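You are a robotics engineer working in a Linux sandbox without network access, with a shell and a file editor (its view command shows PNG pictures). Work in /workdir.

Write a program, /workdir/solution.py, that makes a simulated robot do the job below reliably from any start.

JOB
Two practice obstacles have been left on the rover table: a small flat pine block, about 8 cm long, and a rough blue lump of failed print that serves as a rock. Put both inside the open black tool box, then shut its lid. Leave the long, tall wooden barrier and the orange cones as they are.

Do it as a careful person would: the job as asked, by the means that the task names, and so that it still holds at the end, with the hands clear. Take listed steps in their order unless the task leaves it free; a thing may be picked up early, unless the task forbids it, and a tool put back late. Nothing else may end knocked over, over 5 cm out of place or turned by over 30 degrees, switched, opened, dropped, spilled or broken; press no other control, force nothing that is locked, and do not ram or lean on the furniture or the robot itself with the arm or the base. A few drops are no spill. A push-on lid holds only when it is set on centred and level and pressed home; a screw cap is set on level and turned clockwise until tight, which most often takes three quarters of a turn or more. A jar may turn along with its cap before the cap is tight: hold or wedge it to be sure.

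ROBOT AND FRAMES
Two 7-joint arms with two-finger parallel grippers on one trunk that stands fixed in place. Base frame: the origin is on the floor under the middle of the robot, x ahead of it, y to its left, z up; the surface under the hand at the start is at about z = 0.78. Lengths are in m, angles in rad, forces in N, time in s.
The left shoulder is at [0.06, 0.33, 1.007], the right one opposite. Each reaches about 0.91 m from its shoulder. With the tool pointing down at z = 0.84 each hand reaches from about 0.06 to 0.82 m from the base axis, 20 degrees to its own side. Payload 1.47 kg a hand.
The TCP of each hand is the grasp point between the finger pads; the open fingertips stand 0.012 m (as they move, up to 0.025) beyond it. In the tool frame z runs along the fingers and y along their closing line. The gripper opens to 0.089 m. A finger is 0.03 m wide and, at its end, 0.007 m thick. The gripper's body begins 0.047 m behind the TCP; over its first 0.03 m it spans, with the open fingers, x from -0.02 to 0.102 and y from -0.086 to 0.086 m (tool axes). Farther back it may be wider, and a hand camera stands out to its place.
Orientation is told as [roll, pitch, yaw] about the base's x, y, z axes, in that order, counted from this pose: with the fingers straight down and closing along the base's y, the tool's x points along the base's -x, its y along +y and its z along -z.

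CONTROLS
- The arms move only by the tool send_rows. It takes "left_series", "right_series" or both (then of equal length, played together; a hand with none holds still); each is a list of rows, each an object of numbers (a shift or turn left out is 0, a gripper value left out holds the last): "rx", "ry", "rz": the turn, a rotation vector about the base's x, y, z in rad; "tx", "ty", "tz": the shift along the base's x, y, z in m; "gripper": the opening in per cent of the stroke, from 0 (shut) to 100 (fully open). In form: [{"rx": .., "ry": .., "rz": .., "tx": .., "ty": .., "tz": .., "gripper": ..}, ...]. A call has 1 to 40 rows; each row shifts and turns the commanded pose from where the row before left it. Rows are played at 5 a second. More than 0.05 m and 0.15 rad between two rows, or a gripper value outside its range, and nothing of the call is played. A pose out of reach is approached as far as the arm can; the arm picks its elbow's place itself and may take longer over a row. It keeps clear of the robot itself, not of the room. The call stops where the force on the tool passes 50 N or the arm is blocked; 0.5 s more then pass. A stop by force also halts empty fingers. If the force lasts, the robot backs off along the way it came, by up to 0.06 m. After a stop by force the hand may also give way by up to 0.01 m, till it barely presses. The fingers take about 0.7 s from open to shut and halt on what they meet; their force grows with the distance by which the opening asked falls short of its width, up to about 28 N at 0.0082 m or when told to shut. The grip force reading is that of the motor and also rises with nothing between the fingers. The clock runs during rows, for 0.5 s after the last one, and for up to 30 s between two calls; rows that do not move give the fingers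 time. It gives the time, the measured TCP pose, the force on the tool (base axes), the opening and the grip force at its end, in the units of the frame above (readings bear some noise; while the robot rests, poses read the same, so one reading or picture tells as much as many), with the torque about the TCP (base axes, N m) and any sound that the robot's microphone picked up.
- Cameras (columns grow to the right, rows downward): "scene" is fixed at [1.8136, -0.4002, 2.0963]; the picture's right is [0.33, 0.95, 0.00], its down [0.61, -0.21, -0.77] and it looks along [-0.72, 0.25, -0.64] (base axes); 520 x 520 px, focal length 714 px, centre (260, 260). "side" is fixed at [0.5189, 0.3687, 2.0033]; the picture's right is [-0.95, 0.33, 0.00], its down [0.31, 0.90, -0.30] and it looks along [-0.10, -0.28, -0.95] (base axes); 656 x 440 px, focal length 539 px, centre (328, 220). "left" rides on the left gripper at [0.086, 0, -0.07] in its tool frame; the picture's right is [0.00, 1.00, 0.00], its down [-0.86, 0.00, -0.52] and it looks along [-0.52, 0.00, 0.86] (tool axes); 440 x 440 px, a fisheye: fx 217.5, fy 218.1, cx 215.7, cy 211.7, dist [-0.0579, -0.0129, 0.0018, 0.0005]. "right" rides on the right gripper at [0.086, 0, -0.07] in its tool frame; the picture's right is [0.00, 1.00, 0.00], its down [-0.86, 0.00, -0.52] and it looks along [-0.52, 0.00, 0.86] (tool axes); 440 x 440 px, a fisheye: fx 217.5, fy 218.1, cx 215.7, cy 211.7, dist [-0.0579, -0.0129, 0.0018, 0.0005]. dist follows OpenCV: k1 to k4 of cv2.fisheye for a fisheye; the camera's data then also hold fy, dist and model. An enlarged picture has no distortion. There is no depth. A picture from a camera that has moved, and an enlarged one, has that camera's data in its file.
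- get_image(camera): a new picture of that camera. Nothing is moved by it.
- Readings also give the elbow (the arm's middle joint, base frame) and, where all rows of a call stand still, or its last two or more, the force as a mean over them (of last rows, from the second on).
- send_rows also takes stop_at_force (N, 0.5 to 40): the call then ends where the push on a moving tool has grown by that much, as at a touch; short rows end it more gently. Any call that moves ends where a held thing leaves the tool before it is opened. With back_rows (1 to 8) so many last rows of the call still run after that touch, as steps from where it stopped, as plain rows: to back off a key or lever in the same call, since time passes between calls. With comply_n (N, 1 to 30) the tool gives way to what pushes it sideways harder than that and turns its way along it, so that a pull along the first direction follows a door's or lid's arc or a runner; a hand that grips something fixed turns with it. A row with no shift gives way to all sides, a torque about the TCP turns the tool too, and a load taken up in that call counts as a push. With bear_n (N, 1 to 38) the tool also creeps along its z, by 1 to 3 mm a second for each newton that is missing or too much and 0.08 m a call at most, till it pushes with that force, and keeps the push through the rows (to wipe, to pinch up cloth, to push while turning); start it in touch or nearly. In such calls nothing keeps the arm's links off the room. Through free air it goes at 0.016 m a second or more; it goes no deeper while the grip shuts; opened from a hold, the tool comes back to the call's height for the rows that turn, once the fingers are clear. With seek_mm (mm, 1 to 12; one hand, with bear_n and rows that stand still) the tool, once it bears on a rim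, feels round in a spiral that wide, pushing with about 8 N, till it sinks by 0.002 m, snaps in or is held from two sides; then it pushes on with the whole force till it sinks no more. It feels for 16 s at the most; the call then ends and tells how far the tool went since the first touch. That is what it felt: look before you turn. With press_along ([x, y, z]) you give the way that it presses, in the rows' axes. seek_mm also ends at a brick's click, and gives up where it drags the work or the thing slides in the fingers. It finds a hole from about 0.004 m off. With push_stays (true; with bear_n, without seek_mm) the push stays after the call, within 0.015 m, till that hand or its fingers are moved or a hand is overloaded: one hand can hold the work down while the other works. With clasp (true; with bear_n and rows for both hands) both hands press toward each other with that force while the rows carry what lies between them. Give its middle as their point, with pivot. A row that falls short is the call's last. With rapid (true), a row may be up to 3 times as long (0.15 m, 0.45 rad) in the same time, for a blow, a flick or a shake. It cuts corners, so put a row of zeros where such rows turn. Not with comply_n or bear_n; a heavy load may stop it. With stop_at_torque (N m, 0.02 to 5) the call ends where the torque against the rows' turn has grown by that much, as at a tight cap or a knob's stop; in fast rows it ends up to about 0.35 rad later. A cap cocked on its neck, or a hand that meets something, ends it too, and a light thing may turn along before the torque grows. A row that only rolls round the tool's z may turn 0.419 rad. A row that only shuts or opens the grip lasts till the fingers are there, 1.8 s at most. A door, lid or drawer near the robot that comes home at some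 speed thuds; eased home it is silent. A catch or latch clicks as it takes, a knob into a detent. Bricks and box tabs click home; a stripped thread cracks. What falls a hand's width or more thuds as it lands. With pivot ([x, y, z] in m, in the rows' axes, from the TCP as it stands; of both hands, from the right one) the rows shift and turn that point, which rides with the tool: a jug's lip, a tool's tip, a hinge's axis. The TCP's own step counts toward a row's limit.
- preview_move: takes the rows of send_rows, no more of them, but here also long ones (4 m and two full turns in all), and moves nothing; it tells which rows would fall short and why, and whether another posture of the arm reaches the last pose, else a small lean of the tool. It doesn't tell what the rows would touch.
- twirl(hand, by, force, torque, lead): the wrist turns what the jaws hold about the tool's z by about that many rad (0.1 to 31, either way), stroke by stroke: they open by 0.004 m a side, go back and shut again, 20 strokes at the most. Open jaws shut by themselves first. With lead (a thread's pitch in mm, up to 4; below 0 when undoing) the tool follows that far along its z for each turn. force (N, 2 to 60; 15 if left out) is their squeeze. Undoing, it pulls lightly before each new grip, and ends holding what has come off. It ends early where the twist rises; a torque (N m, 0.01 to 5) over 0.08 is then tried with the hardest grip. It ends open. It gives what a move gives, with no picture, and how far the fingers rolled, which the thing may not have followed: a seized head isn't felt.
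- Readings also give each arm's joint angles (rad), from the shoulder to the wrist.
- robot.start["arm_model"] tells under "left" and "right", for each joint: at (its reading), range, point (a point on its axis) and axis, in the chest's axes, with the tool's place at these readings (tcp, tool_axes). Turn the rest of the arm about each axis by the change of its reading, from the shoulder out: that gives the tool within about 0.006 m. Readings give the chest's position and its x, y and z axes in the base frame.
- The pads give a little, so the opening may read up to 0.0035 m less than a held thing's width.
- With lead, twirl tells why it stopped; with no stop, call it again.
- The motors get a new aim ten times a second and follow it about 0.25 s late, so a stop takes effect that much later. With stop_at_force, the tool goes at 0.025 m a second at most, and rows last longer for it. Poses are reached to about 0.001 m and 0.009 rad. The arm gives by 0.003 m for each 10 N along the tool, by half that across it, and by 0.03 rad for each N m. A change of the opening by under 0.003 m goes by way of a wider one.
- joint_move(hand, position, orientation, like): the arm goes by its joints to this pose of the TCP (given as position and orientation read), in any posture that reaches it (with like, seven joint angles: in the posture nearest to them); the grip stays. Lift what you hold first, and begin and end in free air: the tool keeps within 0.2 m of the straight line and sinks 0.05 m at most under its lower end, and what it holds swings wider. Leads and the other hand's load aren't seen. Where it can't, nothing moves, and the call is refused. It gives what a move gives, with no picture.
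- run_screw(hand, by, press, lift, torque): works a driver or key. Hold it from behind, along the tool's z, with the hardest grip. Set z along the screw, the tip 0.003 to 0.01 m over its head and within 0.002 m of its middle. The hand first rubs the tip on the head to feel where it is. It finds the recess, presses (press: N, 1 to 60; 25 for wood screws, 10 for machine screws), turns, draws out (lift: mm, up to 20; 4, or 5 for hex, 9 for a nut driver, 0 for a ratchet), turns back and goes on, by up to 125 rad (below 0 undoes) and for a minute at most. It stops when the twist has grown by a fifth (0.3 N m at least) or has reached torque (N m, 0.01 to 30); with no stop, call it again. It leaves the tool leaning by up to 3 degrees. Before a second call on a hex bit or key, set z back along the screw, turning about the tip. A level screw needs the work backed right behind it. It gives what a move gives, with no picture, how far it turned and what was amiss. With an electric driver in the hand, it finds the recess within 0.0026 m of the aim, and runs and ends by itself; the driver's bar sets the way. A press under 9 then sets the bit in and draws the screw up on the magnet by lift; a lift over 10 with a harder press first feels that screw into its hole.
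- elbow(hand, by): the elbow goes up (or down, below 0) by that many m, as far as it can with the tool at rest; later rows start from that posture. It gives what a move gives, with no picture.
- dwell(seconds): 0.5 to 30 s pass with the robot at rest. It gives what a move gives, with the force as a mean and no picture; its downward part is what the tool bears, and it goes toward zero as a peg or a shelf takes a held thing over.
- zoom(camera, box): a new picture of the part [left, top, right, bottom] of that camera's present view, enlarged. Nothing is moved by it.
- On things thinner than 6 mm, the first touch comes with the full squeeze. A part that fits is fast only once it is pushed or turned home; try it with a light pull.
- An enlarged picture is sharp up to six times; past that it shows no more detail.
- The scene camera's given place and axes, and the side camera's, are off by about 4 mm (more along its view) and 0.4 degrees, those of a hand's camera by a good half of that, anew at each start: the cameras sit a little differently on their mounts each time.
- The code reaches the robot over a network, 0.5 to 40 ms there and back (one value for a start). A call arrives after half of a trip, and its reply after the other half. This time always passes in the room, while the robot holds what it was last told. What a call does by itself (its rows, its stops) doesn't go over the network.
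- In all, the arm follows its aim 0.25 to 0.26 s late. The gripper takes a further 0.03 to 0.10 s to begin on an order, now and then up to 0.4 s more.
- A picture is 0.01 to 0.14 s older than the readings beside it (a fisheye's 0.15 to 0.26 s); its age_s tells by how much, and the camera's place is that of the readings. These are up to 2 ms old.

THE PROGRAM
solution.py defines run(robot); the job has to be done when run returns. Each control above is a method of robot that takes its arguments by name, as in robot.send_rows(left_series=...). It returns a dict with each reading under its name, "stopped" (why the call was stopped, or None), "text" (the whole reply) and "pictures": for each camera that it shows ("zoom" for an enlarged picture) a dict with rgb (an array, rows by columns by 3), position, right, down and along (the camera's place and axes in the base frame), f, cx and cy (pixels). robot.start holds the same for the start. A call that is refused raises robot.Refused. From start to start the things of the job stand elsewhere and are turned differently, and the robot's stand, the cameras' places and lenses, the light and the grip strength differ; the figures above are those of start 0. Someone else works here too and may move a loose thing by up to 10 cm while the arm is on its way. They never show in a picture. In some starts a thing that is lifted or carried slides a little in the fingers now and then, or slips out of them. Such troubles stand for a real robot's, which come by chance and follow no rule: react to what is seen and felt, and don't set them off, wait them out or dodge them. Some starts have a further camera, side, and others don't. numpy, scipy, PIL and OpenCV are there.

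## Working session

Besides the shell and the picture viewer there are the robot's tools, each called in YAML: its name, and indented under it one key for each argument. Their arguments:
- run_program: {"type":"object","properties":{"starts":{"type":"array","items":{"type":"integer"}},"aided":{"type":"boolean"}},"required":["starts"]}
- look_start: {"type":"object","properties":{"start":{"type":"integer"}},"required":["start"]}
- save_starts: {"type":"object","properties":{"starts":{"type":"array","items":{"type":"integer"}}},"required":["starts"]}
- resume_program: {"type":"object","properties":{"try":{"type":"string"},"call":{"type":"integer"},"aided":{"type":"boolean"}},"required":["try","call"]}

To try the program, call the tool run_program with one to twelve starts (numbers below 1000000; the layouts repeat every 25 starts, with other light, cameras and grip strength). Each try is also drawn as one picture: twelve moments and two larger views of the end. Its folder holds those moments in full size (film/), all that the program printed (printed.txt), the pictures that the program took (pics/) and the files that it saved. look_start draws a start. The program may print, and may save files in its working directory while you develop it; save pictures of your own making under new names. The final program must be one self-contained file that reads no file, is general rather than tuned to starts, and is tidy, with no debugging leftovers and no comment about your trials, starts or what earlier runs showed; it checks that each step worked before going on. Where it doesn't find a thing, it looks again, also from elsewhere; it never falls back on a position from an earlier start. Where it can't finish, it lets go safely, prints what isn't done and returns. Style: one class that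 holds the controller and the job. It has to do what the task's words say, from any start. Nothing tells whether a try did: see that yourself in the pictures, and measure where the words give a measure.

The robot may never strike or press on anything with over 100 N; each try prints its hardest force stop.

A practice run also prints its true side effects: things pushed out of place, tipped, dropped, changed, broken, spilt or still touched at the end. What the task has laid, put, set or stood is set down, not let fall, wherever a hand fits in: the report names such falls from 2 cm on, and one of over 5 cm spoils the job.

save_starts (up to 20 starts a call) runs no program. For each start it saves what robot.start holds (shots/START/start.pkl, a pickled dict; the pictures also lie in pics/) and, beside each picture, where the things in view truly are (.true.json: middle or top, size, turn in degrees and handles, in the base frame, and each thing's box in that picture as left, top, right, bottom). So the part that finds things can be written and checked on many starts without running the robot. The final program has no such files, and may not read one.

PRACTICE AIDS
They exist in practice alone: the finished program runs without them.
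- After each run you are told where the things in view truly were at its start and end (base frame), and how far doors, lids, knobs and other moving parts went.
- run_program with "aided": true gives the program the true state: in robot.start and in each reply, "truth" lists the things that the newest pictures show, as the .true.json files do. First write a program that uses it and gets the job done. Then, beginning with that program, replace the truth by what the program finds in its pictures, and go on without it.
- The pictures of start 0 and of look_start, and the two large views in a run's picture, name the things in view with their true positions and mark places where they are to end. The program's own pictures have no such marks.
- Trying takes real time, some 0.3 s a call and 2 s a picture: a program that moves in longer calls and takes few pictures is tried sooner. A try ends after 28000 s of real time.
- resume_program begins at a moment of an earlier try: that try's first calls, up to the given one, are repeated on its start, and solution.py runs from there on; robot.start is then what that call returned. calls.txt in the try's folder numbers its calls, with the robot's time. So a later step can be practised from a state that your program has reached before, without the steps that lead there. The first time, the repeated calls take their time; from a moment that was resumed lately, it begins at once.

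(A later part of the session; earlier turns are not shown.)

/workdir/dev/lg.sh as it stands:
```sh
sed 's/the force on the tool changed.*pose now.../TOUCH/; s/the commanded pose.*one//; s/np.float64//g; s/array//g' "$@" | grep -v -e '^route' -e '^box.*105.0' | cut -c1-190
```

run_program:
  starts: [25,29,30,31,34,35,40,41,42,43]

```text
start 25: the program ran to its end; ended at 225 s after 173 calls; force stops 0; side effects: none; picture: runs/017_start25/film.png
truly, at the start (base frame, m): pine block middle [0.39, -0.2, 0.789], turned 180.0 degrees; tool box top [0.709, 0.054, 0.784], turned 132.0 degrees; failed print middle [0.342, 0.334, 0.792], turned 178.0 degrees; tool box lid middle [0.578, -0.062, 0.997], turned to 105.0 degrees (shut 0.0, open 105.0)
truly, at the end (base frame, m): tool box lid middle [0.709, 0.055, 0.947], turned to -0.0 degrees (shut 0.0, open 105.0); rover power switch middle [0.392, 0.754, 0.836], turned to -12.0 degrees (shut -12.0, open 12.0); rover go button middle [0.45, 0.745, 0.838], slid to -0.0 (shut 0.0, open 0.003); marker cone middle [0.42, -0.7, 0.824], turned -95.0 degrees; rover right wheel middle [0.357, 0.76, 0.812], turned to 0.0 degrees (shut 0.0, open 360.0); rover mode dial middle [0.425, 0.835, 0.844], turned to 0.0 degrees (shut 0.0, open 60.0); rover middle [0.425, 0.789, 0.807], turned 0.0 degrees
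truly, parts that move: tool box lid turns from 0 (shut) to 105 (open) degrees: 105 at the start, -0 to 105 on the way, -0 at the end; rover power switch turns from -12 (shut) to 12 (open) degrees: -12 at the start, -12 to -12 on the way, -12 at the end; rover go button slides from 0 (shut) to 3 (open) mm: -0 at the start, -0 to -0 on the way, -0 at the end; rover right wheel turns from 0 (shut) to 360 (open) degrees: 0 at the start, 0 to 0 on the way, 0 at the end; rover mode dial turns from 0 (shut) to 60 (open) degrees: 0 at the start, 0 to 0 on the way, 0 at the end; rover left wheel turns from 0 (shut) to 360 (open) degrees: 0 at the start, 0 to 0 on the way, 0 at the end
Done: both things are in the tool box and its lid is shut.

start 29: the program ran to its end; ended at 270 s after 197 calls; force stops 0; side effects: none; picture: runs/017_start29/film.png
truly, at the start (base frame, m): pine block middle [0.34, -0.2, 0.789], turned -180.0 degrees; tool box top [0.711, -0.002, 0.784], turned -10.0 degrees; failed print middle [0.421, 0.294, 0.792], turned 153.0 degrees; tool box lid middle [0.741, 0.17, 0.997], turned to 105.0 degrees (shut 0.0, open 105.0)
truly, at the end (base frame, m): tool box lid middle [0.71, -0.002, 0.947], turned to -0.0 degrees (shut 0.0, open 105.0); rover power switch middle [0.342, 0.754, 0.836], turned to -12.0 degrees (shut -12.0, open 12.0); rover go button middle [0.4, 0.745, 0.838], slid to -0.0 (shut 0.0, open 0.003); marker cone middle [0.37, -0.7, 0.824], turned -95.0 degrees; rover right wheel middle [0.307, 0.76, 0.812], turned to 0.0 degrees (shut 0.0, open 360.0); rover mode dial middle [0.375, 0.835, 0.844], turned to 0.0 degrees (shut 0.0, open 60.0); rover middle [0.375, 0.789, 0.807], turned 0.0 degrees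; rover left wheel middle [0.443, 0.76, 0.812], turned to 0.0 degrees (shut 0.0, open 360.0)
truly, parts that move: tool box lid turns from 0 (shut) to 105 (open) degrees: 105 at the start, -0 to 105 on the way, -0 at the end; rover go button slides from 0 (shut) to 3 (open) mm: -0 at the start, -0 to -0 on the way, -0 at the end; rover power switch turns from -12 (shut) to 12 (open) degrees: -12 at the start, -12 to -12 on the way, -12 at the end; rover right wheel turns from 0 (shut) to 360 (open) degrees: 0 at the start, 0 to 0 on the way, 0 at the end; rover mode dial turns from 0 (shut) to 60 (open) degrees: 0 at the start, 0 to 0 on the way, 0 at the end; rover left wheel turns from 0 (shut) to 360 (open) degrees: 0 at the start, 0 to 0 on the way, 0 at the end
Done: both things are in the tool box and its lid is shut.

start 30: the program ran to its end; ended at 348 s after 258 calls; force stops 0; side effects: none; picture: runs/017_start30/film.png
truly, at the start (base frame, m): pine block middle [0.34, -0.2, 0.789], turned 180.0 degrees; tool box top [0.643, -0.022, 0.784], turned 19.0 degrees; failed print middle [0.302, 0.21, 0.792], turned 7.0 degrees; tool box lid middle [0.586, 0.143, 0.997], turned to 105.0 degrees (shut 0.0, open 105.0)
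truly, at the end (base frame, m): tool box lid middle [0.643, -0.023, 0.947], turned to -0.0 degrees (shut 0.0, open 105.0); rover power switch middle [0.342, 0.754, 0.836], turned to -12.0 degrees (shut -12.0, open 12.0); rover go button middle [0.4, 0.745, 0.838], slid to -0.0 (shut 0.0, open 0.003); marker cone middle [0.37, -0.7, 0.824], turned -95.0 degrees; rover middle [0.375, 0.789, 0.807], turned 0.0 degrees; rover left wheel middle [0.443, 0.76, 0.812], turned to 0.0 degrees (shut 0.0, open 360.0)
truly, parts that move: tool box lid turns from 0 (shut) to 105 (open) degrees: 105 at the start, 0 to 105 on the way, -0 at the end; rover go button slides from 0 (shut) to 3 (open) mm: -0 at the start, -0 to -0 on the way, -0 at the end; rover power switch turns from -12 (shut) to 12 (open) degrees: -12 at the start, -12 to -12 on the way, -12 at the end; rover right wheel turns from 0 (shut) to 360 (open) degrees: 0 at the start, 0 to 0 on the way, 0 at the end; rover mode dial turns from 0 (shut) to 60 (open) degrees: 0 at the start, 0 to 0 on the way, 0 at the end; rover left wheel turns from 0 (shut) to 360 (open) degrees: 0 at the start, 0 to 0 on the way, 0 at the end
Done: both things are in the tool box and its lid is shut.

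start 31: the program ran to its end; ended at 426 s after 286 calls; force stops 0; side effects: none; picture: runs/017_start31/film.png
truly, at the start (base frame, m): pine block middle [0.34, -0.2, 0.789], turned -180.0 degrees; tool box top [0.755, 0.032, 0.784], turned 8.0 degrees; failed print middle [0.386, 0.217, 0.792], turned -50.0 degrees; tool box lid middle [0.729, 0.205, 0.997], turned to 105.0 degrees (shut 0.0, open 105.0)
truly, at the end (base frame, m): tool box lid middle [0.756, 0.03, 0.947], turned to -0.0 degrees (shut 0.0, open 105.0); rover power switch middle [0.342, 0.754, 0.836], turned to -12.0 degrees (shut -12.0, open 12.0); rover go button middle [0.4, 0.745, 0.838], slid to -0.0 (shut 0.0, open 0.003); marker cone middle [0.37, -0.7, 0.824], turned -95.0 degrees; rover right wheel middle [0.307, 0.76, 0.812], turned to 0.0 degrees (shut 0.0, open 360.0); rover mode dial middle [0.375, 0.835, 0.844], turned to 0.0 degrees (shut 0.0, open 60.0); rover middle [0.375, 0.789, 0.807], turned 0.0 degrees; rover left wheel middle [0.443, 0.76, 0.812], turned to 0.0 degrees (shut 0.0, open 360.0)
truly, parts that move: tool box lid turns from 0 (shut) to 105 (open) degrees: 105 at the start, -0 to 105 on the way, -0 at the end; rover go button slides from 0 (shut) to 3 (open) mm: -0 at the start, -0 to -0 on the way, -0 at the end; rover power switch turns from -12 (shut) to 12 (open) degrees: -12 at the start, -12 to -12 on the way, -12 at the end; rover right wheel turns from 0 (shut) to 360 (open) degrees: 0 at the start, 0 to 0 on the way, 0 at the end; rover mode dial turns from 0 (shut) to 60 (open) degrees: 0 at the start, 0 to 0 on the way, 0 at the end; rover left wheel turns from 0 (shut) to 360 (open) degrees: 0 at the start, 0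 to 0 on the way, 0 at the end
Done: both things are in the tool box and its lid is shut.

start 34: the program ran to its end; ended at 230 s after 169 calls; force stops 0; side effects: none; picture: runs/017_start34/film.png
truly, at the start (base frame, m): pine block middle [0.34, -0.15, 0.789], turned -180.0 degrees; tool box top [0.705, 0.047, 0.784], turned 131.0 degrees; failed print middle [0.338, 0.39, 0.792], turned 119.0 degrees; tool box lid middle [0.574, -0.068, 0.997], turned to 105.0 degrees (shut 0.0, open 105.0)
truly, at the end (base frame, m): tool box lid middle [0.706, 0.048, 0.947], turned to -0.0 degrees (shut 0.0, open 105.0); marker cone middle [0.37, -0.65, 0.824], turned -95.0 degrees; rover go button middle [0.4, 0.795, 0.838], slid to -0.0 (shut 0.0, open 0.003); rover power switch middle [0.342, 0.804, 0.836], turned to -12.0 degrees (shut -12.0, open 12.0)
truly, parts that move: tool box lid turns from 0 (shut) to 105 (open) degrees: 105 at the start, -0 to 105 on the way, -0 at the end; rover go button slides from 0 (shut) to 3 (open) mm: -0 at the start, -0 to -0 on the way, -0 at the end; rover power switch turns from -12 (shut) to 12 (open) degrees: -12 at the start, -12 to -12 on the way, -12 at the end; rover left wheel turns from 0 (shut) to 360 (open) degrees: 0 at the start, 0 to 0 on the way, 0 at the end; rover right wheel turns from 0 (shut) to 360 (open) degrees: 0 at the start, 0 to 0 on the way, 0 at the end
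Done: both things are in the tool box and its lid is shut.

start 35: the program ran to its end; ended at 234 s after 173 calls; force stops 0; side effects: none; picture: runs/017_start35/film.png
truly, at the start (base frame, m): pine block middle [0.34, -0.2, 0.789], turned -180.0 degrees; tool box top [0.725, 0.037, 0.784], turned -152.0 degrees; failed print middle [0.297, 0.312, 0.792], turned 160.0 degrees; tool box lid middle [0.807, -0.117, 0.997], turned to 105.0 degrees (shut 0.0, open 105.0)
truly, at the end (base frame, m): tool box lid middle [0.727, 0.036, 0.947], turned to -0.0 degrees (shut 0.0, open 105.0); rover power switch middle [0.342, 0.754, 0.836], turned to -12.0 degrees (shut -12.0, open 12.0); rover go button middle [0.4, 0.745, 0.838], slid to -0.0 (shut 0.0, open 0.003); marker cone middle [0.37, -0.7, 0.824], turned -95.0 degrees; rover right wheel middle [0.307, 0.76, 0.812], turned to 0.0 degrees (shut 0.0, open 360.0); rover mode dial middle [0.375, 0.835, 0.844], turned to 0.0 degrees (shut 0.0, open 60.0); rover middle [0.375, 0.789, 0.807], turned 0.0 degrees; rover left wheel middle [0.443, 0.76, 0.812], turned to 0.0 degrees (shut 0.0, open 360.0)
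truly, parts that move: tool box lid turns from 0 (shut) to 105 (open) degrees: 105 at the start, -0 to 105 on the way, -0 at the end; rover go button slides from 0 (shut) to 3 (open) mm: -0 at the start, -0 to -0 on the way, -0 at the end; rover power switch turns from -12 (shut) to 12 (open) degrees: -12 at the start, -12 to -12 on the way, -12 at the end; rover right wheel turns from 0 (shut) to 360 (open) degrees: 0 at the start, 0 to 0 on the way, 0 at the end; rover mode dial turns from 0 (shut) to 60 (open) degrees: 0 at the start, 0 to 0 on the way, 0 at the end; rover left wheel turns from 0 (shut) to 360 (open) degrees: 0 at the start, 0 to 0 on the way, 0 at the end
Done: both things are in the tool box and its lid is shut.

start 40: the program ran to its end; ended at 229 s after 164 calls; force stops 0; side effects: none; picture: runs/017_start40/film.png
truly, at the start (base frame, m): pine block middle [0.39, -0.2, 0.789], turned -180.0 degrees; tool box top [0.722, 0.055, 0.784], turned -155.0 degrees; failed print middle [0.285, 0.277, 0.792], turned -70.0 degrees; tool box lid middle [0.796, -0.103, 0.997], turned to 105.0 degrees (shut 0.0, open 105.0)
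truly, at the end (base frame, m): tool box lid middle [0.721, 0.054, 0.947], turned to -0.0 degrees (shut 0.0, open 105.0); rover power switch middle [0.392, 0.754, 0.836], turned to -12.0 degrees (shut -12.0, open 12.0); rover go button middle [0.45, 0.745, 0.838], slid to -0.0 (shut 0.0, open 0.003); marker cone middle [0.42, -0.7, 0.824], turned -95.0 degrees; rover right wheel middle [0.357, 0.76, 0.812], turned to 0.0 degrees (shut 0.0, open 360.0); rover middle [0.425, 0.789, 0.807], turned 0.0 degrees
truly, parts that move: tool box lid turns from 0 (shut) to 105 (open) degrees: 105 at the start, -0 to 105 on the way, -0 at the end; rover power switch turns from -12 (shut) to 12 (open) degrees: -12 at the start, -12 to -12 on the way, -12 at the end; rover go button slides from 0 (shut) to 3 (open) mm: -0 at the start, -0 to -0 on the way, -0 at the end; rover right wheel turns from 0 (shut) to 360 (open) degrees: 0 at the start, 0 to 0 on the way, 0 at the end; rover mode dial turns from 0 (shut) to 60 (open) degrees: 0 at the start, 0 to 0 on the way, 0 at the end; rover left wheel turns from 0 (shut) to 360 (open) degrees: 0 at the start, 0 to 0 on the way, 0 at the end
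Done: both things are in the tool box and its lid is shut.

start 41: the program ran to its end; ended at 278 s after 199 calls; force stops 0; side effects: none; picture: runs/017_start41/film.png
truly, at the start (base frame, m): pine block middle [0.34, -0.15, 0.789], turned -180.0 degrees; tool box top [0.681, 0.107, 0.784], turned 144.0 degrees; failed print middle [0.423, 0.389, 0.792], turned 113.0 degrees; tool box lid middle [0.579, -0.035, 0.997], turned to 105.0 degrees (shut 0.0, open 105.0)
truly, at the end (base frame, m): tool box lid middle [0.682, 0.107, 0.947], turned to -0.0 degrees (shut 0.0, open 105.0); marker cone middle [0.37, -0.65, 0.824], turned -95.0 degrees; rover go button middle [0.4, 0.795, 0.838], slid to -0.0 (shut 0.0, open 0.003); rover power switch middle [0.342, 0.804, 0.836], turned to -12.0 degrees (shut -12.0, open 12.0)
truly, parts that move: tool box lid turns from 0 (shut) to 105 (open) degrees: 105 at the start, -0 to 105 on the way, -0 at the end; rover go button slides from 0 (shut) to 3 (open) mm: -0 at the start, -0 to -0 on the way, -0 at the end; rover power switch turns from -12 (shut) to 12 (open) degrees: -12 at the start, -12 to -12 on the way, -12 at the end; rover left wheel turns from 0 (shut) to 360 (open) degrees: 0 at the start, 0 to 0 on the way, 0 at the end; rover right wheel turns from 0 (shut) to 360 (open) degrees: 0 at the start, 0 to 0 on the way, 0 at the end
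Done: both things are in the tool box and its lid is shut.

start 42: the program ran to its end; ended at 226 s after 176 calls; force stops 0; side effects: none; picture: runs/017_start42/film.png
truly, at the start (base frame, m): pine block middle [0.34, -0.2, 0.789], turned -180.0 degrees; tool box top [0.642, 0.097, 0.784], turned -15.0 degrees; failed print middle [0.406, 0.337, 0.792], turned -81.0 degrees; tool box lid middle [0.688, 0.266, 0.997], turned to 105.0 degrees (shut 0.0, open 105.0)
truly, at the end (base frame, m): tool box lid middle [0.642, 0.1, 0.947], turned to -0.0 degrees (shut 0.0, open 105.0); rover power switch middle [0.342, 0.754, 0.836], turned to -12.0 degrees (shut -12.0, open 12.0); rover go button middle [0.4, 0.745, 0.838], slid to -0.0 (shut 0.0, open 0.003); marker cone middle [0.37, -0.7, 0.824], turned -95.0 degrees; rover right wheel middle [0.307, 0.76, 0.812], turned to 0.0 degrees (shut 0.0, open 360.0); rover mode dial middle [0.375, 0.835, 0.844], turned to 0.0 degrees (shut 0.0, open 60.0); rover middle [0.375, 0.789, 0.807], turned 0.0 degrees; rover left wheel middle [0.443, 0.76, 0.812], turned to 0.0 degrees (shut 0.0, open 360.0)
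truly, parts that move: tool box lid turns from 0 (shut) to 105 (open) degrees: 105 at the start, -0 to 105 on the way, -0 at the end; rover go button slides from 0 (shut) to 3 (open) mm: -0 at the start, -0 to -0 on the way, -0 at the end; rover power switch turns from -12 (shut) to 12 (open) degrees: -12 at the start, -12 to -12 on the way, -12 at the end; rover right wheel turns from 0 (shut) to 360 (open) degrees: 0 at the start, 0 to 0 on the way, 0 at the end; rover mode dial turns from 0 (shut) to 60 (open) degrees: 0 at the start, 0 to 0 on the way, 0 at the end; rover left wheel turns from 0 (shut) to 360 (open) degrees: 0 at the start, 0 to 0 on the way, 0 at the end
Done: both things are in the tool box and its lid is shut.

start 43: the program ran to its end; ended at 247 s after 180 calls; force stops 0; side effects: none; picture: runs/017_start43/film.png
truly, at the start (base frame, m): pine block middle [0.34, -0.25, 0.789], turned 180.0 degrees; tool box top [0.655, -0.049, 0.784], turned 12.0 degrees; failed print middle [0.291, 0.276, 0.792], turned -11.0 degrees; tool box lid middle [0.619, 0.122, 0.997], turned to 105.0 degrees (shut 0.0, open 105.0)
truly, at the end (base frame, m): tool box lid middle [0.654, -0.047, 0.947], turned to -0.0 degrees (shut 0.0, open 105.0); rover power switch middle [0.342, 0.704, 0.836], turned to -12.0 degrees (shut -12.0, open 12.0); rover go button middle [0.4, 0.695, 0.838], slid to -0.0 (shut 0.0, open 0.003); rover right wheel middle [0.307, 0.71, 0.812], turned to 0.0 degrees (shut 0.0, open 360.0); rover mode dial middle [0.375, 0.785, 0.844], turned to 0.0 degrees (shut 0.0, open 60.0); rover middle [0.375, 0.739, 0.807], turned 0.0 degrees; rover left wheel middle [0.443, 0.71, 0.812], turned to 0.0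 degrees (shut 0.0, open 360.0); marker cone middle [0.37, -0.75, 0.824], turned -95.0 degrees
truly, parts that move: tool box lid turns from 0 (shut) to 105 (open) degrees: 105 at the start, -0 to 105 on the way, -0 at the end; rover go button slides from 0 (shut) to 3 (open) mm: -0 at the start, -0 to -0 on the way, -0 at the end; rover power switch turns from -12 (shut) to 12 (open) degrees: -12 at the start, -12 to -12 on the way, -12 at the end; rover right wheel turns from 0 (shut) to 360 (open) degrees: 0 at the start, 0 to 0 on the way, 0 at the end; rover mode dial turns from 0 (shut) to 60 (open) degrees: 0 at the start, 0 to 0 on the way, 0 at the end; rover left wheel turns from 0 (shut) to 360 (open) degrees: 0 at the start, 0 to 0 on the way, 0 at the end
Done: both things are in the tool box and its lid is shut.
```

```bash
cd /workdir; for d in runs/017_*; do echo "== $d"; grep -h -e Refused -e 'Not done' $d/printed.txt; sh dev/lg.sh $d/log.txt | grep -e ' off ' -e '  !' -e 'lifted' -e 'at floor' -e 'at handle' -e '^lid' | cut -c1-150; done
```

```text
== runs/017_start25
lifted 62.6 0.0498 [0.4, 0.3, -0.2]
  ! 83.8 send_rows stopped in row 15 (left hand): TOUCHNone 0.0498 0.0888
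at floor [-0.001   0.0023  0.0006] [0.4, -0.9, 1.1] 0.0498
lifted 129.9 0.0302 [-0.3, 0.5, 0.6]
  ! 151.8 send_rows stopped in row 16 (left hand): TOUCHNone 0.0302 0.0888
at floor [-0.0018  0.0003 -0.0005] [-0.6, 0.1, 0.4] 0.0302
lid left 0.028 [-0.03  0.98 -0.07 -0.11  0.02]
at handle [0.0003 0.0002 0.    ] [0.1, 0.1, -0.1]
  ! 212.7 send_rows  click 0.022 0.0888
== runs/017_start29
lifted 66.5 0.0888 [0.2, 0.2, -0.1]
  off 0.02 [-0.05  0.07 -0.01  0.01  0.04 -0.06 -0.04] [ 1.98 -1.32 -0.99  2.32 -0.9   1.81 -0.93]
  off 0.022 [-0.05  0.08 -0.01  0.01  0.04 -0.07 -0.05] [ 1.98 -1.33 -0.99  2.32 -0.9   1.82 -0.47]
  off 0.021 [-0.06  0.08 -0.01  0.01  0.04 -0.07 -0.05] [ 2.   -1.36 -0.99  2.32 -0.92  1.84  0.89]
  off 0.028 [-0.07  0.1  -0.01  0.01  0.05 -0.09 -0.06] [ 2.   -1.37 -0.99  2.32 -0.92  1.85  1.34]
  off 0.02 [-0.08  0.07  0.01  0.01  0.05 -0.07 -0.06] [ 1.76 -1.14 -0.88  2.33 -0.76  1.68  0.81]
lifted 112.1 0.0501 [0.4, 0.2, -0.4]
  ! 132.3 send_rows stopped in row 14 (right hand): TOUCHone 0.089 0.0501
at floor [ 0.0014 -0.0002  0.0022] [0.0, -0.6, 0.7] 0.0501
lifted 172.1 0.0299 [0.1, -0.2, -0.6]
  ! 194.6 send_rows stopped in row 15 (left hand): TOUCHNone 0.0299 0.0887
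at floor [-0.0033  0.0012  0.0008] [0.0, -0.2, 1.5] 0.0299
lid left 0.028 [ 0.03 -0.87  0.16 -0.17  0.01]
at handle [ 0.0007 -0.0008  0.0001] [-0.7, -0.4, -0.5]
  ! 259.3 send_rows  click 0.022 0.0887
== runs/017_start30
  ! 61.4 send_rows stopped in row 11 (right hand): the held thing left the tool;  0.0888 0.0
lifted 63.5 0.0 [0.0, -0.9, 1.3]
  ! 101.7 send_rows stopped in row 16 (right hand): TOUCHone 0.0888 0.0888
lifted 110.9 0.0003 [-0.4, -0.2, 1.0]
lifted 154.4 0.05 [-0.7, 0.9, -0.9]
  ! 172.0 send_rows stopped in row 10 (right hand): TOUCHone 0.0888 0.05
at floor [-0.0017 -0.0008  0.0099] [-0.3, -0.2, 0.4] 0.05
  off 0.034 [-0.42 -0.    0.43  0.   -0.01 -0.    0.01] [ 0.54  0.02 -0.24  1.4   0.36  1.75  1.16]
  off 0.022 [-0.28 -0.    0.28  0.   -0.01 -0.    0.01] [0.51 0.02 0.02 1.42 0.25 1.64 1.07]
  off 0.038 [-0.56  0.    0.57  0.   -0.02  0.    0.01] [ 0.91  0.03 -0.16  1.45  0.16  1.53  0.97]
  off 0.027 [ 0.3  -0.02 -0.35  0.03  0.06 -0.02 -0.01] [-0.23  0.04  0.46  0.6  -0.37  1.14  0.89]
  off 0.022 [ 0.24 -0.02 -0.29  0.03  0.04 -0.02 -0.01] [-0.14  0.05  0.43  0.65 -0.35  1.14  0.9 ]
lifted 254.5 0.0301 [0.1, 1.1, 0.2]
  ! 280.5 send_rows stopped in row 15 (right hand): TOUCHone 0.0888 0.0301
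at floor [ 0.0012 -0.0013  0.0009] [0.7, -0.3, 1.2] 0.0301
lid left 0.029 [ 0.03 -1.   -0.02 -0.11  0.05]
at handle [ 0.0003  0.0003 -0.0002] [0.0, -0.2, -0.4]
  ! 336.1 send_rows  click 0.0222 0.089
== runs/017_start31
lifted 55.7 0.0886 [-0.1, -0.9, 0.7]
  ! 82.9 send_rows stopped in row 10 (right hand): the held thing left the tool;  0.089 0.0001
lifted 85.0 0.0001 [-0.3, -0.2, 0.7]
  ! 120.8 send_rows stopped in row 14 (right hand): the held thing left the tool;  0.089 0.0001
lifted 122.3 0.0001 [-0.2, -0.8, 1.1]
lifted 159.3 0.0501 [-0.5, 0.4, -0.2]
  ! 178.2 send_rows stopped in row 15 (right hand): TOUCHone 0.089 0.0501
at floor [-0.0013  0.0003  0.0022] [-0.7, -0.5, 1.2] 0.0501
  ! 223.5 send_rows stopped in row 16 (left hand): the held thing left the tool;  thud 0.0 0.0887
lifted 224.4 0.0 [0.0, -0.4, 0.2]
lifted 277.5 0.0301 [0.3, -0.5, -1.1]
  ! 279.9 joint_move  thud 0.0888 0.0292
  ! 281.1 joint_move stopped (right hand): the held thing left the tool;  0.0888 0.0002
  off 0.119 [ 0.1   0.13 -0.04  0.03 -0.03  0.04  0.03] [0.73 0.17 0.   1.12 0.12 1.21 1.82]
lifted 328.3 0.0301 [-0.4, 0.5, 0.1]
  ! 354.3 send_rows stopped in row 16 (right hand): TOUCHone 0.0888 0.0301
at floor [ 0.0008 -0.0007 -0.0011] [-0.7, -1.2, 1.3] 0.0301
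lid left 0.028 [ 0.03 -0.54  0.2  -0.11  0.07]
at handle [ 0.0004 -0.0002 -0.    ] [-0.3, -0.3, -0.2]
  ! 412.3 send_rows  click 0.022 0.0888
== runs/017_start34
lifted 61.8 0.0501 [-0.5, 0.3, -0.6]
  ! 86.6 send_rows stopped in row 12 (left hand): TOUCHNone 0.0501 0.0888
at floor [-0.001  -0.0001  0.0046] [0.0, 0.0, 0.8] 0.0501
  off 0.021 [-0.06  0.07 -0.    0.01  0.04 -0.07 -0.05] [ 1.49 -1.36 -0.89  2.41 -0.93  1.96 -0.19]
lifted 132.1 0.0302 [-0.3, 0.2, 0.2]
  ! 153.4 send_rows stopped in row 14 (left hand): TOUCHNone 0.0302 0.0888
at floor [-0.0012 -0.0024  0.0025] [0.1, 0.5, 0.7] 0.0302
lid left 0.031 [-0.03  0.09 -0.08 -0.12 -0.01]
at handle [ 0.0002 -0.0009 -0.0007] [0.0, -0.8, -0.5]
  ! 216.1 send_rows  click 0.0219 0.0888
== runs/017_start35
lifted 63.5 0.0499 [-0.5, -0.3, -0.5]
  ! 84.4 send_rows stopped in row 12 (left hand): TOUCHNone 0.0499 0.0887
at floor [ 0.0002 -0.0015  0.0057] [-0.2, -0.7, -0.1] 0.0499
lifted 130.9 0.0301 [-0.4, 0.7, 0.1]
  ! 153.8 send_rows stopped in row 14 (left hand): TOUCHNone 0.0301 0.0887
at floor [-0.0015 -0.0006  0.0032] [-0.4, -0.4, 0.3] 0.0301
lid right 0.028 [-0.02  0.32 -0.6  -0.2  -0.03]
at handle [-0.0002  0.0001 -0.0001] [-0.6, -0.7, -0.2]
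  ! 217.4 send_rows  click 0.0885 0.0217
  off 0.023 [ 0.29 -0.   -0.28 -0.   -0.01 -0.01  0.01] [-0.56 -0.04 -0.15  1.63  0.42  1.58  0.91]
== runs/017_start40
lifted 60.8 0.0501 [0.6, -0.7, 0.0]
  ! 78.7 send_rows stopped in row 13 (left hand): TOUCHNone 0.0501 0.0887
at floor [-0.001   0.0014  0.0021] [0.6, 1.1, -0.3] 0.0501
lifted 136.6 0.0358 [0.2, -0.2, -0.3]
  ! 156.9 send_rows stopped in row 14 (left hand): TOUCHNone 0.0358 0.0887
at floor [ 0.0003 -0.      0.0006] [0.5, 0.2, 0.6] 0.0358
lid right 0.028 [-0.04  0.64 -0.5  -0.18  0.04]
at handle [ 0.0006  0.0003 -0.0001] [-0.6, 0.2, -0.1]
  ! 216.7 send_rows  click 0.0888 0.0221
== runs/017_start41
lifted 65.8 0.0889 [-0.1, 0.0, -0.1]
lifted 112.5 0.0501 [0.4, 0.1, -0.3]
  ! 132.9 send_rows stopped in row 13 (left hand): TOUCHNone 0.0501 0.0891
at floor [ 0.002  -0.0005  0.0042] [0.2, 0.7, 0.5] 0.0501
lifted 174.2 0.0301 [-0.8, 0.2, 0.2]
  ! 193.2 send_rows stopped in row 12 (left hand): TOUCHNone 0.0301 0.0891
at floor [-0.0002 -0.0023  0.0087] [-0.1, -0.2, 0.6] 0.0301
lid left 0.028 [-0.01  0.5  -0.02 -0.11  0.02]
at handle [-0.001   0.0014  0.0002] [0.1, 0.0, 0.0]
  ! 265.2 send_rows  click 0.022 0.0891
== runs/017_start42
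lifted 63.6 0.0497 [-0.5, -0.9, -0.1]
  ! 83.0 send_rows stopped in row 14 (right hand): TOUCHone 0.0888 0.0497
at floor [ 0.0017 -0.0001  0.0042] [0.1, -0.3, 0.4] 0.0497
lifted 127.5 0.03 [0.4, -0.1, -0.1]
  ! 151.0 send_rows stopped in row 15 (left hand): TOUCHNone 0.03 0.0887
at floor [-0.0014  0.0012  0.0015] [0.5, 0.1, 0.0] 0.03
  off 0.024 [ 0.28 -0.   -0.28  0.   -0.01 -0.    0.01] [-0.05 -0.03 -0.16  1.44  0.49  1.92 -0.02]
lid left 0.028 [ 0.03 -0.79  0.18 -0.18  0.  ]
at handle [-0.     -0.0006  0.0009] [-0.1, 0.8, 0.3]
  ! 215.0 send_rows  click 0.0219 0.0887
== runs/017_start43
lifted 57.4 0.0886 [1.5, 0.1, 0.3]
  off 0.021 [-0.05  0.08 -0.01  0.01  0.04 -0.06 -0.05] [ 1.95 -1.32 -1.02  2.29 -0.84  1.85 -0.56]
  off 0.023 [-0.05  0.08 -0.01  0.01  0.04 -0.06 -0.05] [ 2.   -1.33 -1.02  2.28 -0.84  1.86 -0.07]
lifted 88.4 0.05 [0.3, 0.6, 0.9]
  off 0.022 [-0.07  0.09  0.01  0.01  0.05 -0.05 -0.07] [ 1.94 -0.93 -1.05  2.11 -0.53  1.79  0.96]
  ! 107.4 send_rows stopped in row 14 (right hand): TOUCHone 0.0887 0.05
at floor [-0.002   0.0002  0.002 ] [0.0, 0.6, -0.2] 0.05
  off 0.026 [ 0.33 -0.   -0.33  0.   -0.   -0.    0.  ] [-0.56 -0.01 -0.28  1.58  0.5   1.84  0.86]
lifted 156.2 0.03 [-0.1, 0.0, -0.2]
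  ! 176.1 send_rows stopped in row 15 (right hand): TOUCHone 0.0887 0.03
at floor [0.0008 0.0002 0.0004] [-0.5, 0.6, 0.5] 0.03
lid left 0.028 [ 0.03 -0.56  0.06 -0.11  0.07]
at handle [-0.0006  0.0003 -0.    ] [0.6, -1.1, 0.0]
  ! 234.0 send_rows  click 0.0217 0.089
```

```bash
cd /workdir; for s in 30 31; do echo "== $s"; sh dev/lg.sh runs/017_start$s/log.txt | grep -v -e '^[0-9]' | cut -c1-170; done
```

```text
== 30
find pine block [('right', [1.039, 0.763], 0.5), ('right', [0.988, 0.795], 0.22), ('right', [0.341, -0.201], 0.07), ('left', [0.34, -0.196], 0.06), ('right', [1.038, 0.76
find blue lump [('right', [0.304, 0.205], 0.12), ('left', [0.302, 0.211], 0.02), ('right', [0.304, 0.205], 0.16), ('left', [0.302, 0.211], 0.02), ('scene', [0.286, 0.213]
pine block left grasp 0.042 [-0.36  0.   -0.   -0.  ] 0.023
pine block right grasp 0.034 [-0.61  0.1  -0.01  0.  ] 0.023
close pine block [([0.342, -0.201], 0, [0.083, 0.053])]
  adjust 0.001 room 0.0342 0.0429 miss [0.]
close pine block [([0.342, -0.201], 0, [0.078, 0.053])]
  adjust 0.0 room 0.0342 0.0429 miss [0.]
at grasp [ 0.0021 -0.0007 -0.0004]
width 0.0504 [-0.2, 0.4, -0.6]
  ! 61.4 send_rows stopped in row 11 (right hand): the held thing left the tool;  0.0888 0.0
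lifted 63.5 0.0 [0.0, -0.9, 1.3]
find pine block [('scene', [0.328, -0.207], 0.05), ('right', [0.35, -0.201], 0.1), ('left', [0.349, -0.195], 0.11), ('side', [0.343, -0.208], 0.08)]
pine block left grasp 0.042 [-0.61  0.    0.   -0.  ] 0.02
pine block right grasp 0.043 [-1.    0.08 -0.01 -0.03] 0.023
close pine block [([0.3468, -0.2072], 2, [0.083, 0.053])]
  adjust 0.0062 room 0.0427 0.0427 miss [0.]
close pine block [([0.3468, -0.2067], 2, [0.079, 0.054])]
  adjust 0.0005 room 0.0427 0.0427 miss [0.]
  ! 101.7 send_rows stopped in row 16 (right hand): TOUCHone 0.0888 0.0888
at grasp [-0.0003  0.0011  0.0054]
width 0.0168 [0.0, 0.2, 14.3]
lifted 110.9 0.0003 [-0.4, -0.2, 1.0]
find pine block [('scene', [0.373, -0.183], 0.28), ('right', [0.921, 0.408], 0.51), ('right', [0.406, -0.178], 0.15), ('left', [0.4, -0.177], 0.51), ('side', [0.398, -0.1
pine block left grasp 0.025 [-0.15 -0.15 -0.    0.01] 0.013
pine block right grasp 0.025 [-0.93 -0.15  0.01  0.  ] 0.022
close pine block [([0.402, -0.184], 0, [0.079, 0.056])]
  adjust 0.0055 room 0.0251 0.0302 miss [0.]
close pine block [([0.401, -0.184], 0, [0.077, 0.053])]
  adjust 0.001 room 0.0251 0.0311 miss [0.]
at grasp [-0.0006 -0.0004 -0.0012]
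width 0.05 [0.0, -0.2, 0.2]
lifted 154.4 0.05 [-0.7, 0.9, -0.9]
set ((0.021), ([-0.02,  0.01,  2.57, -0.03,  0.04,  0.2 ,  0.05]))
  adjust 0.001 room 0.0211 0.0211 miss [0.]
  ! 172.0 send_rows stopped in row 10 (right hand): TOUCHone 0.0888 0.05
at floor [-0.0017 -0.0008  0.0099] [-0.3, -0.2, 0.4] 0.05
close pine block [([0.6658, -0.0258], -14, [0.083, 0.054])]
blue lump left grasp 0.025 [ 0.89 -0.26  0.   -0.  ] 0.021
blue lump right grasp 0.025 [ 0.41  0.04 -0.01 -0.  ] 0.028
  off 0.034 [-0.42 -0.    0.43  0.   -0.01 -0.    0.01] [ 0.54  0.02 -0.24  1.4   0.36  1.75  1.16]
  off 0.022 [-0.28 -0.    0.28  0.   -0.01 -0.    0.01] [0.51 0.02 0.02 1.42 0.25 1.64 1.07]
  off 0.038 [-0.56  0.    0.57  0.   -0.02  0.    0.01] [ 0.91  0.03 -0.16  1.45  0.16  1.53  0.97]
  off 0.027 [ 0.3  -0.02 -0.35  0.03  0.06 -0.02 -0.01] [-0.23  0.04  0.46  0.6  -0.37  1.14  0.89]
  off 0.022 [ 0.24 -0.02 -0.29  0.03  0.04 -0.02 -0.01] [-0.14  0.05  0.43  0.65 -0.35  1.14  0.9 ]
close blue lump [([0.3018, 0.2117], 7, [0.035, 0.029])]
  adjust 0.0058 room 0.025 0.0236 miss [0.]
close blue lump [([0.3025, 0.2115], 7, [0.035, 0.03])]
  adjust 0.0007 room 0.025 0.0224 miss [0.]
at grasp [-0.0009  0.0002  0.0001]
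width 0.0301 [-0.1, -0.2, -0.3]
lifted 254.5 0.0301 [0.1, 1.1, 0.2]
set ((0.027), ([ 0.09, -0.01,  0.54, -0.07, -0.  , -0.3 ,  0.05]))
  adjust 0.0002 room 0.0267 0.0267 miss [0.]
  ! 280.5 send_rows stopped in row 15 (right hand): TOUCHone 0.0888 0.0301
at floor [ 0.0012 -0.0013  0.0009] [0.7, -0.3, 1.2] 0.0301
close blue lump [([0.5538, -0.0493], 47, [0.038, 0.034])]
find pine block [('scene', [0.645, -0.025], 0.12), ('side', [0.663, -0.023], 0.12)]
find blue lump [('scene', [0.539, -0.048], 0.2), ('side', [0.556, -0.049], 0.14)]
lid left 0.029 [ 0.03 -1.   -0.02 -0.11  0.05]
  adjust 0.0003 room 0.0285 0.0285 miss [0.]
at handle [ 0.0003  0.0003 -0.0002] [0.0, -0.2, -0.4]
handle 0.0222 [0.4, 0.6, 0.3] [-0.28, 0.2, -0.04]
  ! 336.1 send_rows  click 0.0222 0.089
box [ 0.644  -0.0231  3.4709] -1.1 [0.87, 0.28, 0.28]
box [ 0.644  -0.0224  3.4732] -1.1 [0.87, 0.34, 0.87]
== 31
find pine block [('right', [0.341, -0.204], 0.06), ('left', [0.984, 0.814], 0.46), ('left', [0.346, -0.207], 0.08), ('right', [0.341, -0.206], 0.06), ('left', [0.346, -0.
find blue lump [('right', [0.385, 0.209], 0.11), ('left', [0.39, 0.214], 0.02), ('right', [0.385, 0.208], 0.15), ('left', [0.389, 0.213], 0.01), ('scene', [0.376, 0.225],
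pine block left grasp 0.042 [ 0.15 -0.    0.   -0.  ] 0.021
pine block right grasp 0.027 [-0.65  0.1  -0.    0.01] 0.023
close pine block [([0.3406, -0.2023], 1, [0.082, 0.053])]
  adjust 0.002 room 0.027 0.0429 miss [0.]
close pine block [([0.3499, -0.1296], 3, [0.078, 0.051])]
  adjust 0.0733 room 0.027 0.0429 miss [0.]
lifted 55.7 0.0886 [-0.1, -0.9, 0.7]
pine block right grasp 0.043 [ 0.33 -0.08 -0.01  0.  ] 0.021
close pine block [([0.3492, -0.1263], 3, [0.08, 0.055])]
  adjust 0.0033 room 0.0427 0.0427 miss [0.]
close pine block [([0.3487, -0.1263], 2, [0.079, 0.054])]
  adjust 0.0005 room 0.0427 0.0427 miss [0.]
at grasp [-0.0015  0.0003 -0.0008]
width 0.0501 [0.7, 0.4, 0.0]
  ! 82.9 send_rows stopped in row 10 (right hand): the held thing left the tool;  0.089 0.0001
lifted 85.0 0.0001 [-0.3, -0.2, 0.7]
find pine block [('scene', [0.42, 0.808], 0.48), ('scene', [0.353, -0.131], 0.12), ('right', [0.922, 0.422], 0.4), ('right', [0.363, -0.137], 0.16), ('side', [0.365, -0.1
pine block left grasp 0.042 [-0.07 -0.    0.   -0.  ] 0.022
pine block right grasp 0.042 [ 0.51 -0.04  0.    0.  ] 0.023
close pine block [([0.3585, -0.1351], 11, [0.081, 0.055])]
  adjust 0.0049 room 0.0423 0.0423 miss [0.]
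close pine block [([0.3579, -0.1359], 11, [0.079, 0.054])]
  adjust 0.0008 room 0.0423 0.0423 miss [0.]
at grasp [-0.      0.001  -0.0018]
width 0.0506 [-0.2, -0.4, -0.9]
  ! 120.8 send_rows stopped in row 14 (right hand): the held thing left the tool;  0.089 0.0001
lifted 122.3 0.0001 [-0.2, -0.8, 1.1]
find pine block [('scene', [0.42, 0.808], 0.48), ('scene', [0.357, -0.141], 0.12), ('right', [0.368, -0.146], 0.09), ('left', [1.011, 0.838], 0.52), ('left', [0.365, -0.1
pine block left grasp 0.042 [-0.69  0.   -0.   -0.  ] 0.023
pine block right grasp 0.042 [ 0.79 -0.05 -0.   -0.  ] 0.021
close pine block [([0.3626, -0.1439], 8, [0.08, 0.055])]
  adjust 0.0051 room 0.0424 0.0424 miss [0.]
close pine block [([0.3625, -0.1445], 7, [0.079, 0.054])]
  adjust 0.0007 room 0.0424 0.0424 miss [0.]
at grasp [-0.0008 -0.0001 -0.0013]
width 0.0501 [0.7, 0.2, -0.7]
lifted 159.3 0.0501 [-0.5, 0.4, -0.2]
set ((0.021), ([ 0.08,  0.01,  0.57,  0.07,  0.03,  0.24, -0.1 ]))
  adjust 0.0008 room 0.0211 0.0211 miss [0.]
  ! 178.2 send_rows stopped in row 15 (right hand): TOUCHone 0.089 0.0501
at floor [-0.0013  0.0003  0.0022] [-0.7, -0.5, 1.2] 0.0501
close pine block [([0.6744, 0.0106], 41, [0.084, 0.054])]
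blue lump left grasp 0.045 [ 0.74 -0.09  0.   -0.  ] 0.016
blue lump right grasp 0.044 [-0.88 -0.   -0.   -0.  ] 0.008
close blue lump [([0.3855, 0.22], -50, [0.036, 0.031])]
  adjust 0.0068 room 0.0446 0.0446 miss [0.]
close blue lump [([0.3843, 0.2209], -49, [0.038, 0.031])]
  adjust 0.0012 room 0.0446 0.0446 miss [0.]
at grasp [-0.     -0.0005 -0.0017]
width 0.0297 [-0.3, 0.3, 0.5]
  ! 223.5 send_rows stopped in row 16 (left hand): the held thing left the tool;  thud 0.0 0.0887
lifted 224.4 0.0 [0.0, -0.4, 0.2]
find blue lump [('scene', [0.384, 0.215], 0.05), ('right', [0.394, 0.199], 0.5), ('left', [0.391, 0.199], 0.08), ('side', [0.397, 0.203], 0.06)]
blue lump left grasp 0.044 [ 0.8  -0.05 -0.    0.  ] 0.005
blue lump right grasp 0.044 [ 0.56  0.    0.   -0.  ] 0.012
blue lump left grasp 0.043 [ 0.48 -0.01 -0.    0.  ] 0.008
blue lump right grasp 0.043 [ 0.18 -0.    0.    0.  ] 0.009
blue lump left grasp 0.044 [ 0.98 -0.05  0.   -0.  ] 0.013
blue lump right grasp 0.044 [-0.13  0.   -0.   -0.  ] 0.019
close blue lump [([0.3922, 0.2083], -53, [0.035, 0.03])]
  adjust 0.0096 room 0.0435 0.0435 miss [0.]
close blue lump [([0.3918, 0.2092], -53, [0.037, 0.03])]
  adjust 0.0008 room 0.0435 0.0435 miss [0.]
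at grasp [-0.0007  0.0005 -0.0007]
width 0.0301 [-0.3, -0.5, -0.9]
lifted 277.5 0.0301 [0.3, -0.5, -1.1]
set ((0.009), ([ 0.11, -0.03, -0.83, -0.16,  0.06,  0.04,  0.04]))
  ! 279.9 joint_move  thud 0.0888 0.0292
  ! 281.1 joint_move stopped (right hand): the held thing left the tool;  0.0888 0.0002
  off 0.119 [ 0.1   0.13 -0.04  0.03 -0.03  0.04  0.03] [0.73 0.17 0.   1.12 0.12 1.21 1.82]
find blue lump [('scene', [0.424, 0.202], 0.55), ('right', [0.433, 0.202], 0.5), ('left', [0.428, 0.198], 0.03), ('side', [0.433, 0.203], 0.04)]
blue lump left grasp 0.044 [-0.69 -0.   -0.   -0.  ] 0.008
blue lump right grasp 0.044 [-0.44 -0.   -0.    0.  ] 0.015
close blue lump [([0.4266, 0.2052], -55, [0.035, 0.031])]
  adjust 0.0072 room 0.0435 0.0435 miss [0.]
close blue lump [([0.4267, 0.2066], -54, [0.035, 0.032])]
  adjust 0.0014 room 0.0435 0.0435 miss [0.]
at grasp [-0.0005  0.0002 -0.0016]
width 0.0301 [0.5, 0.0, 0.7]
lifted 328.3 0.0301 [-0.4, 0.5, 0.1]
set ((0.014), ([ 0.12, -0.03, -0.87,  0.01, -0.11,  0.05,  0.11]))
  adjust 0.0005 room 0.0141 0.0141 miss [0.]
  ! 354.3 send_rows stopped in row 16 (right hand): TOUCHone 0.0888 0.0301
at floor [ 0.0008 -0.0007 -0.0011] [-0.7, -1.2, 1.3] 0.0301
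close blue lump [([0.63, 0.047], -42, [0.039, 0.033])]
find pine block [('scene', [0.669, 0.019], 0.18), ('scene', [0.42, 0.808], 0.48), ('side', [0.686, 0.012], 0.12)]
find blue lump [('scene', [0.618, 0.056], 0.21), ('side', [0.637, 0.041], 0.09)]
lid left 0.028 [ 0.03 -0.54  0.2  -0.11  0.07]
  adjust 0.0002 room 0.0283 0.0283 miss [0.]
at handle [ 0.0004 -0.0002 -0.    ] [-0.3, -0.3, -0.2]
handle 0.0227 [0.1, 0.6, 0.7] [-0.03, 0.07, 0.04]
  ! 412.3 send_rows  click 0.022 0.0888
box [0.7565 0.0317 3.2961] 0.5 [0.69, 0.22, 0.22]
box [0.7572 0.0302 3.2964] -0.3 [0.71, 0.29, 0.71]
```

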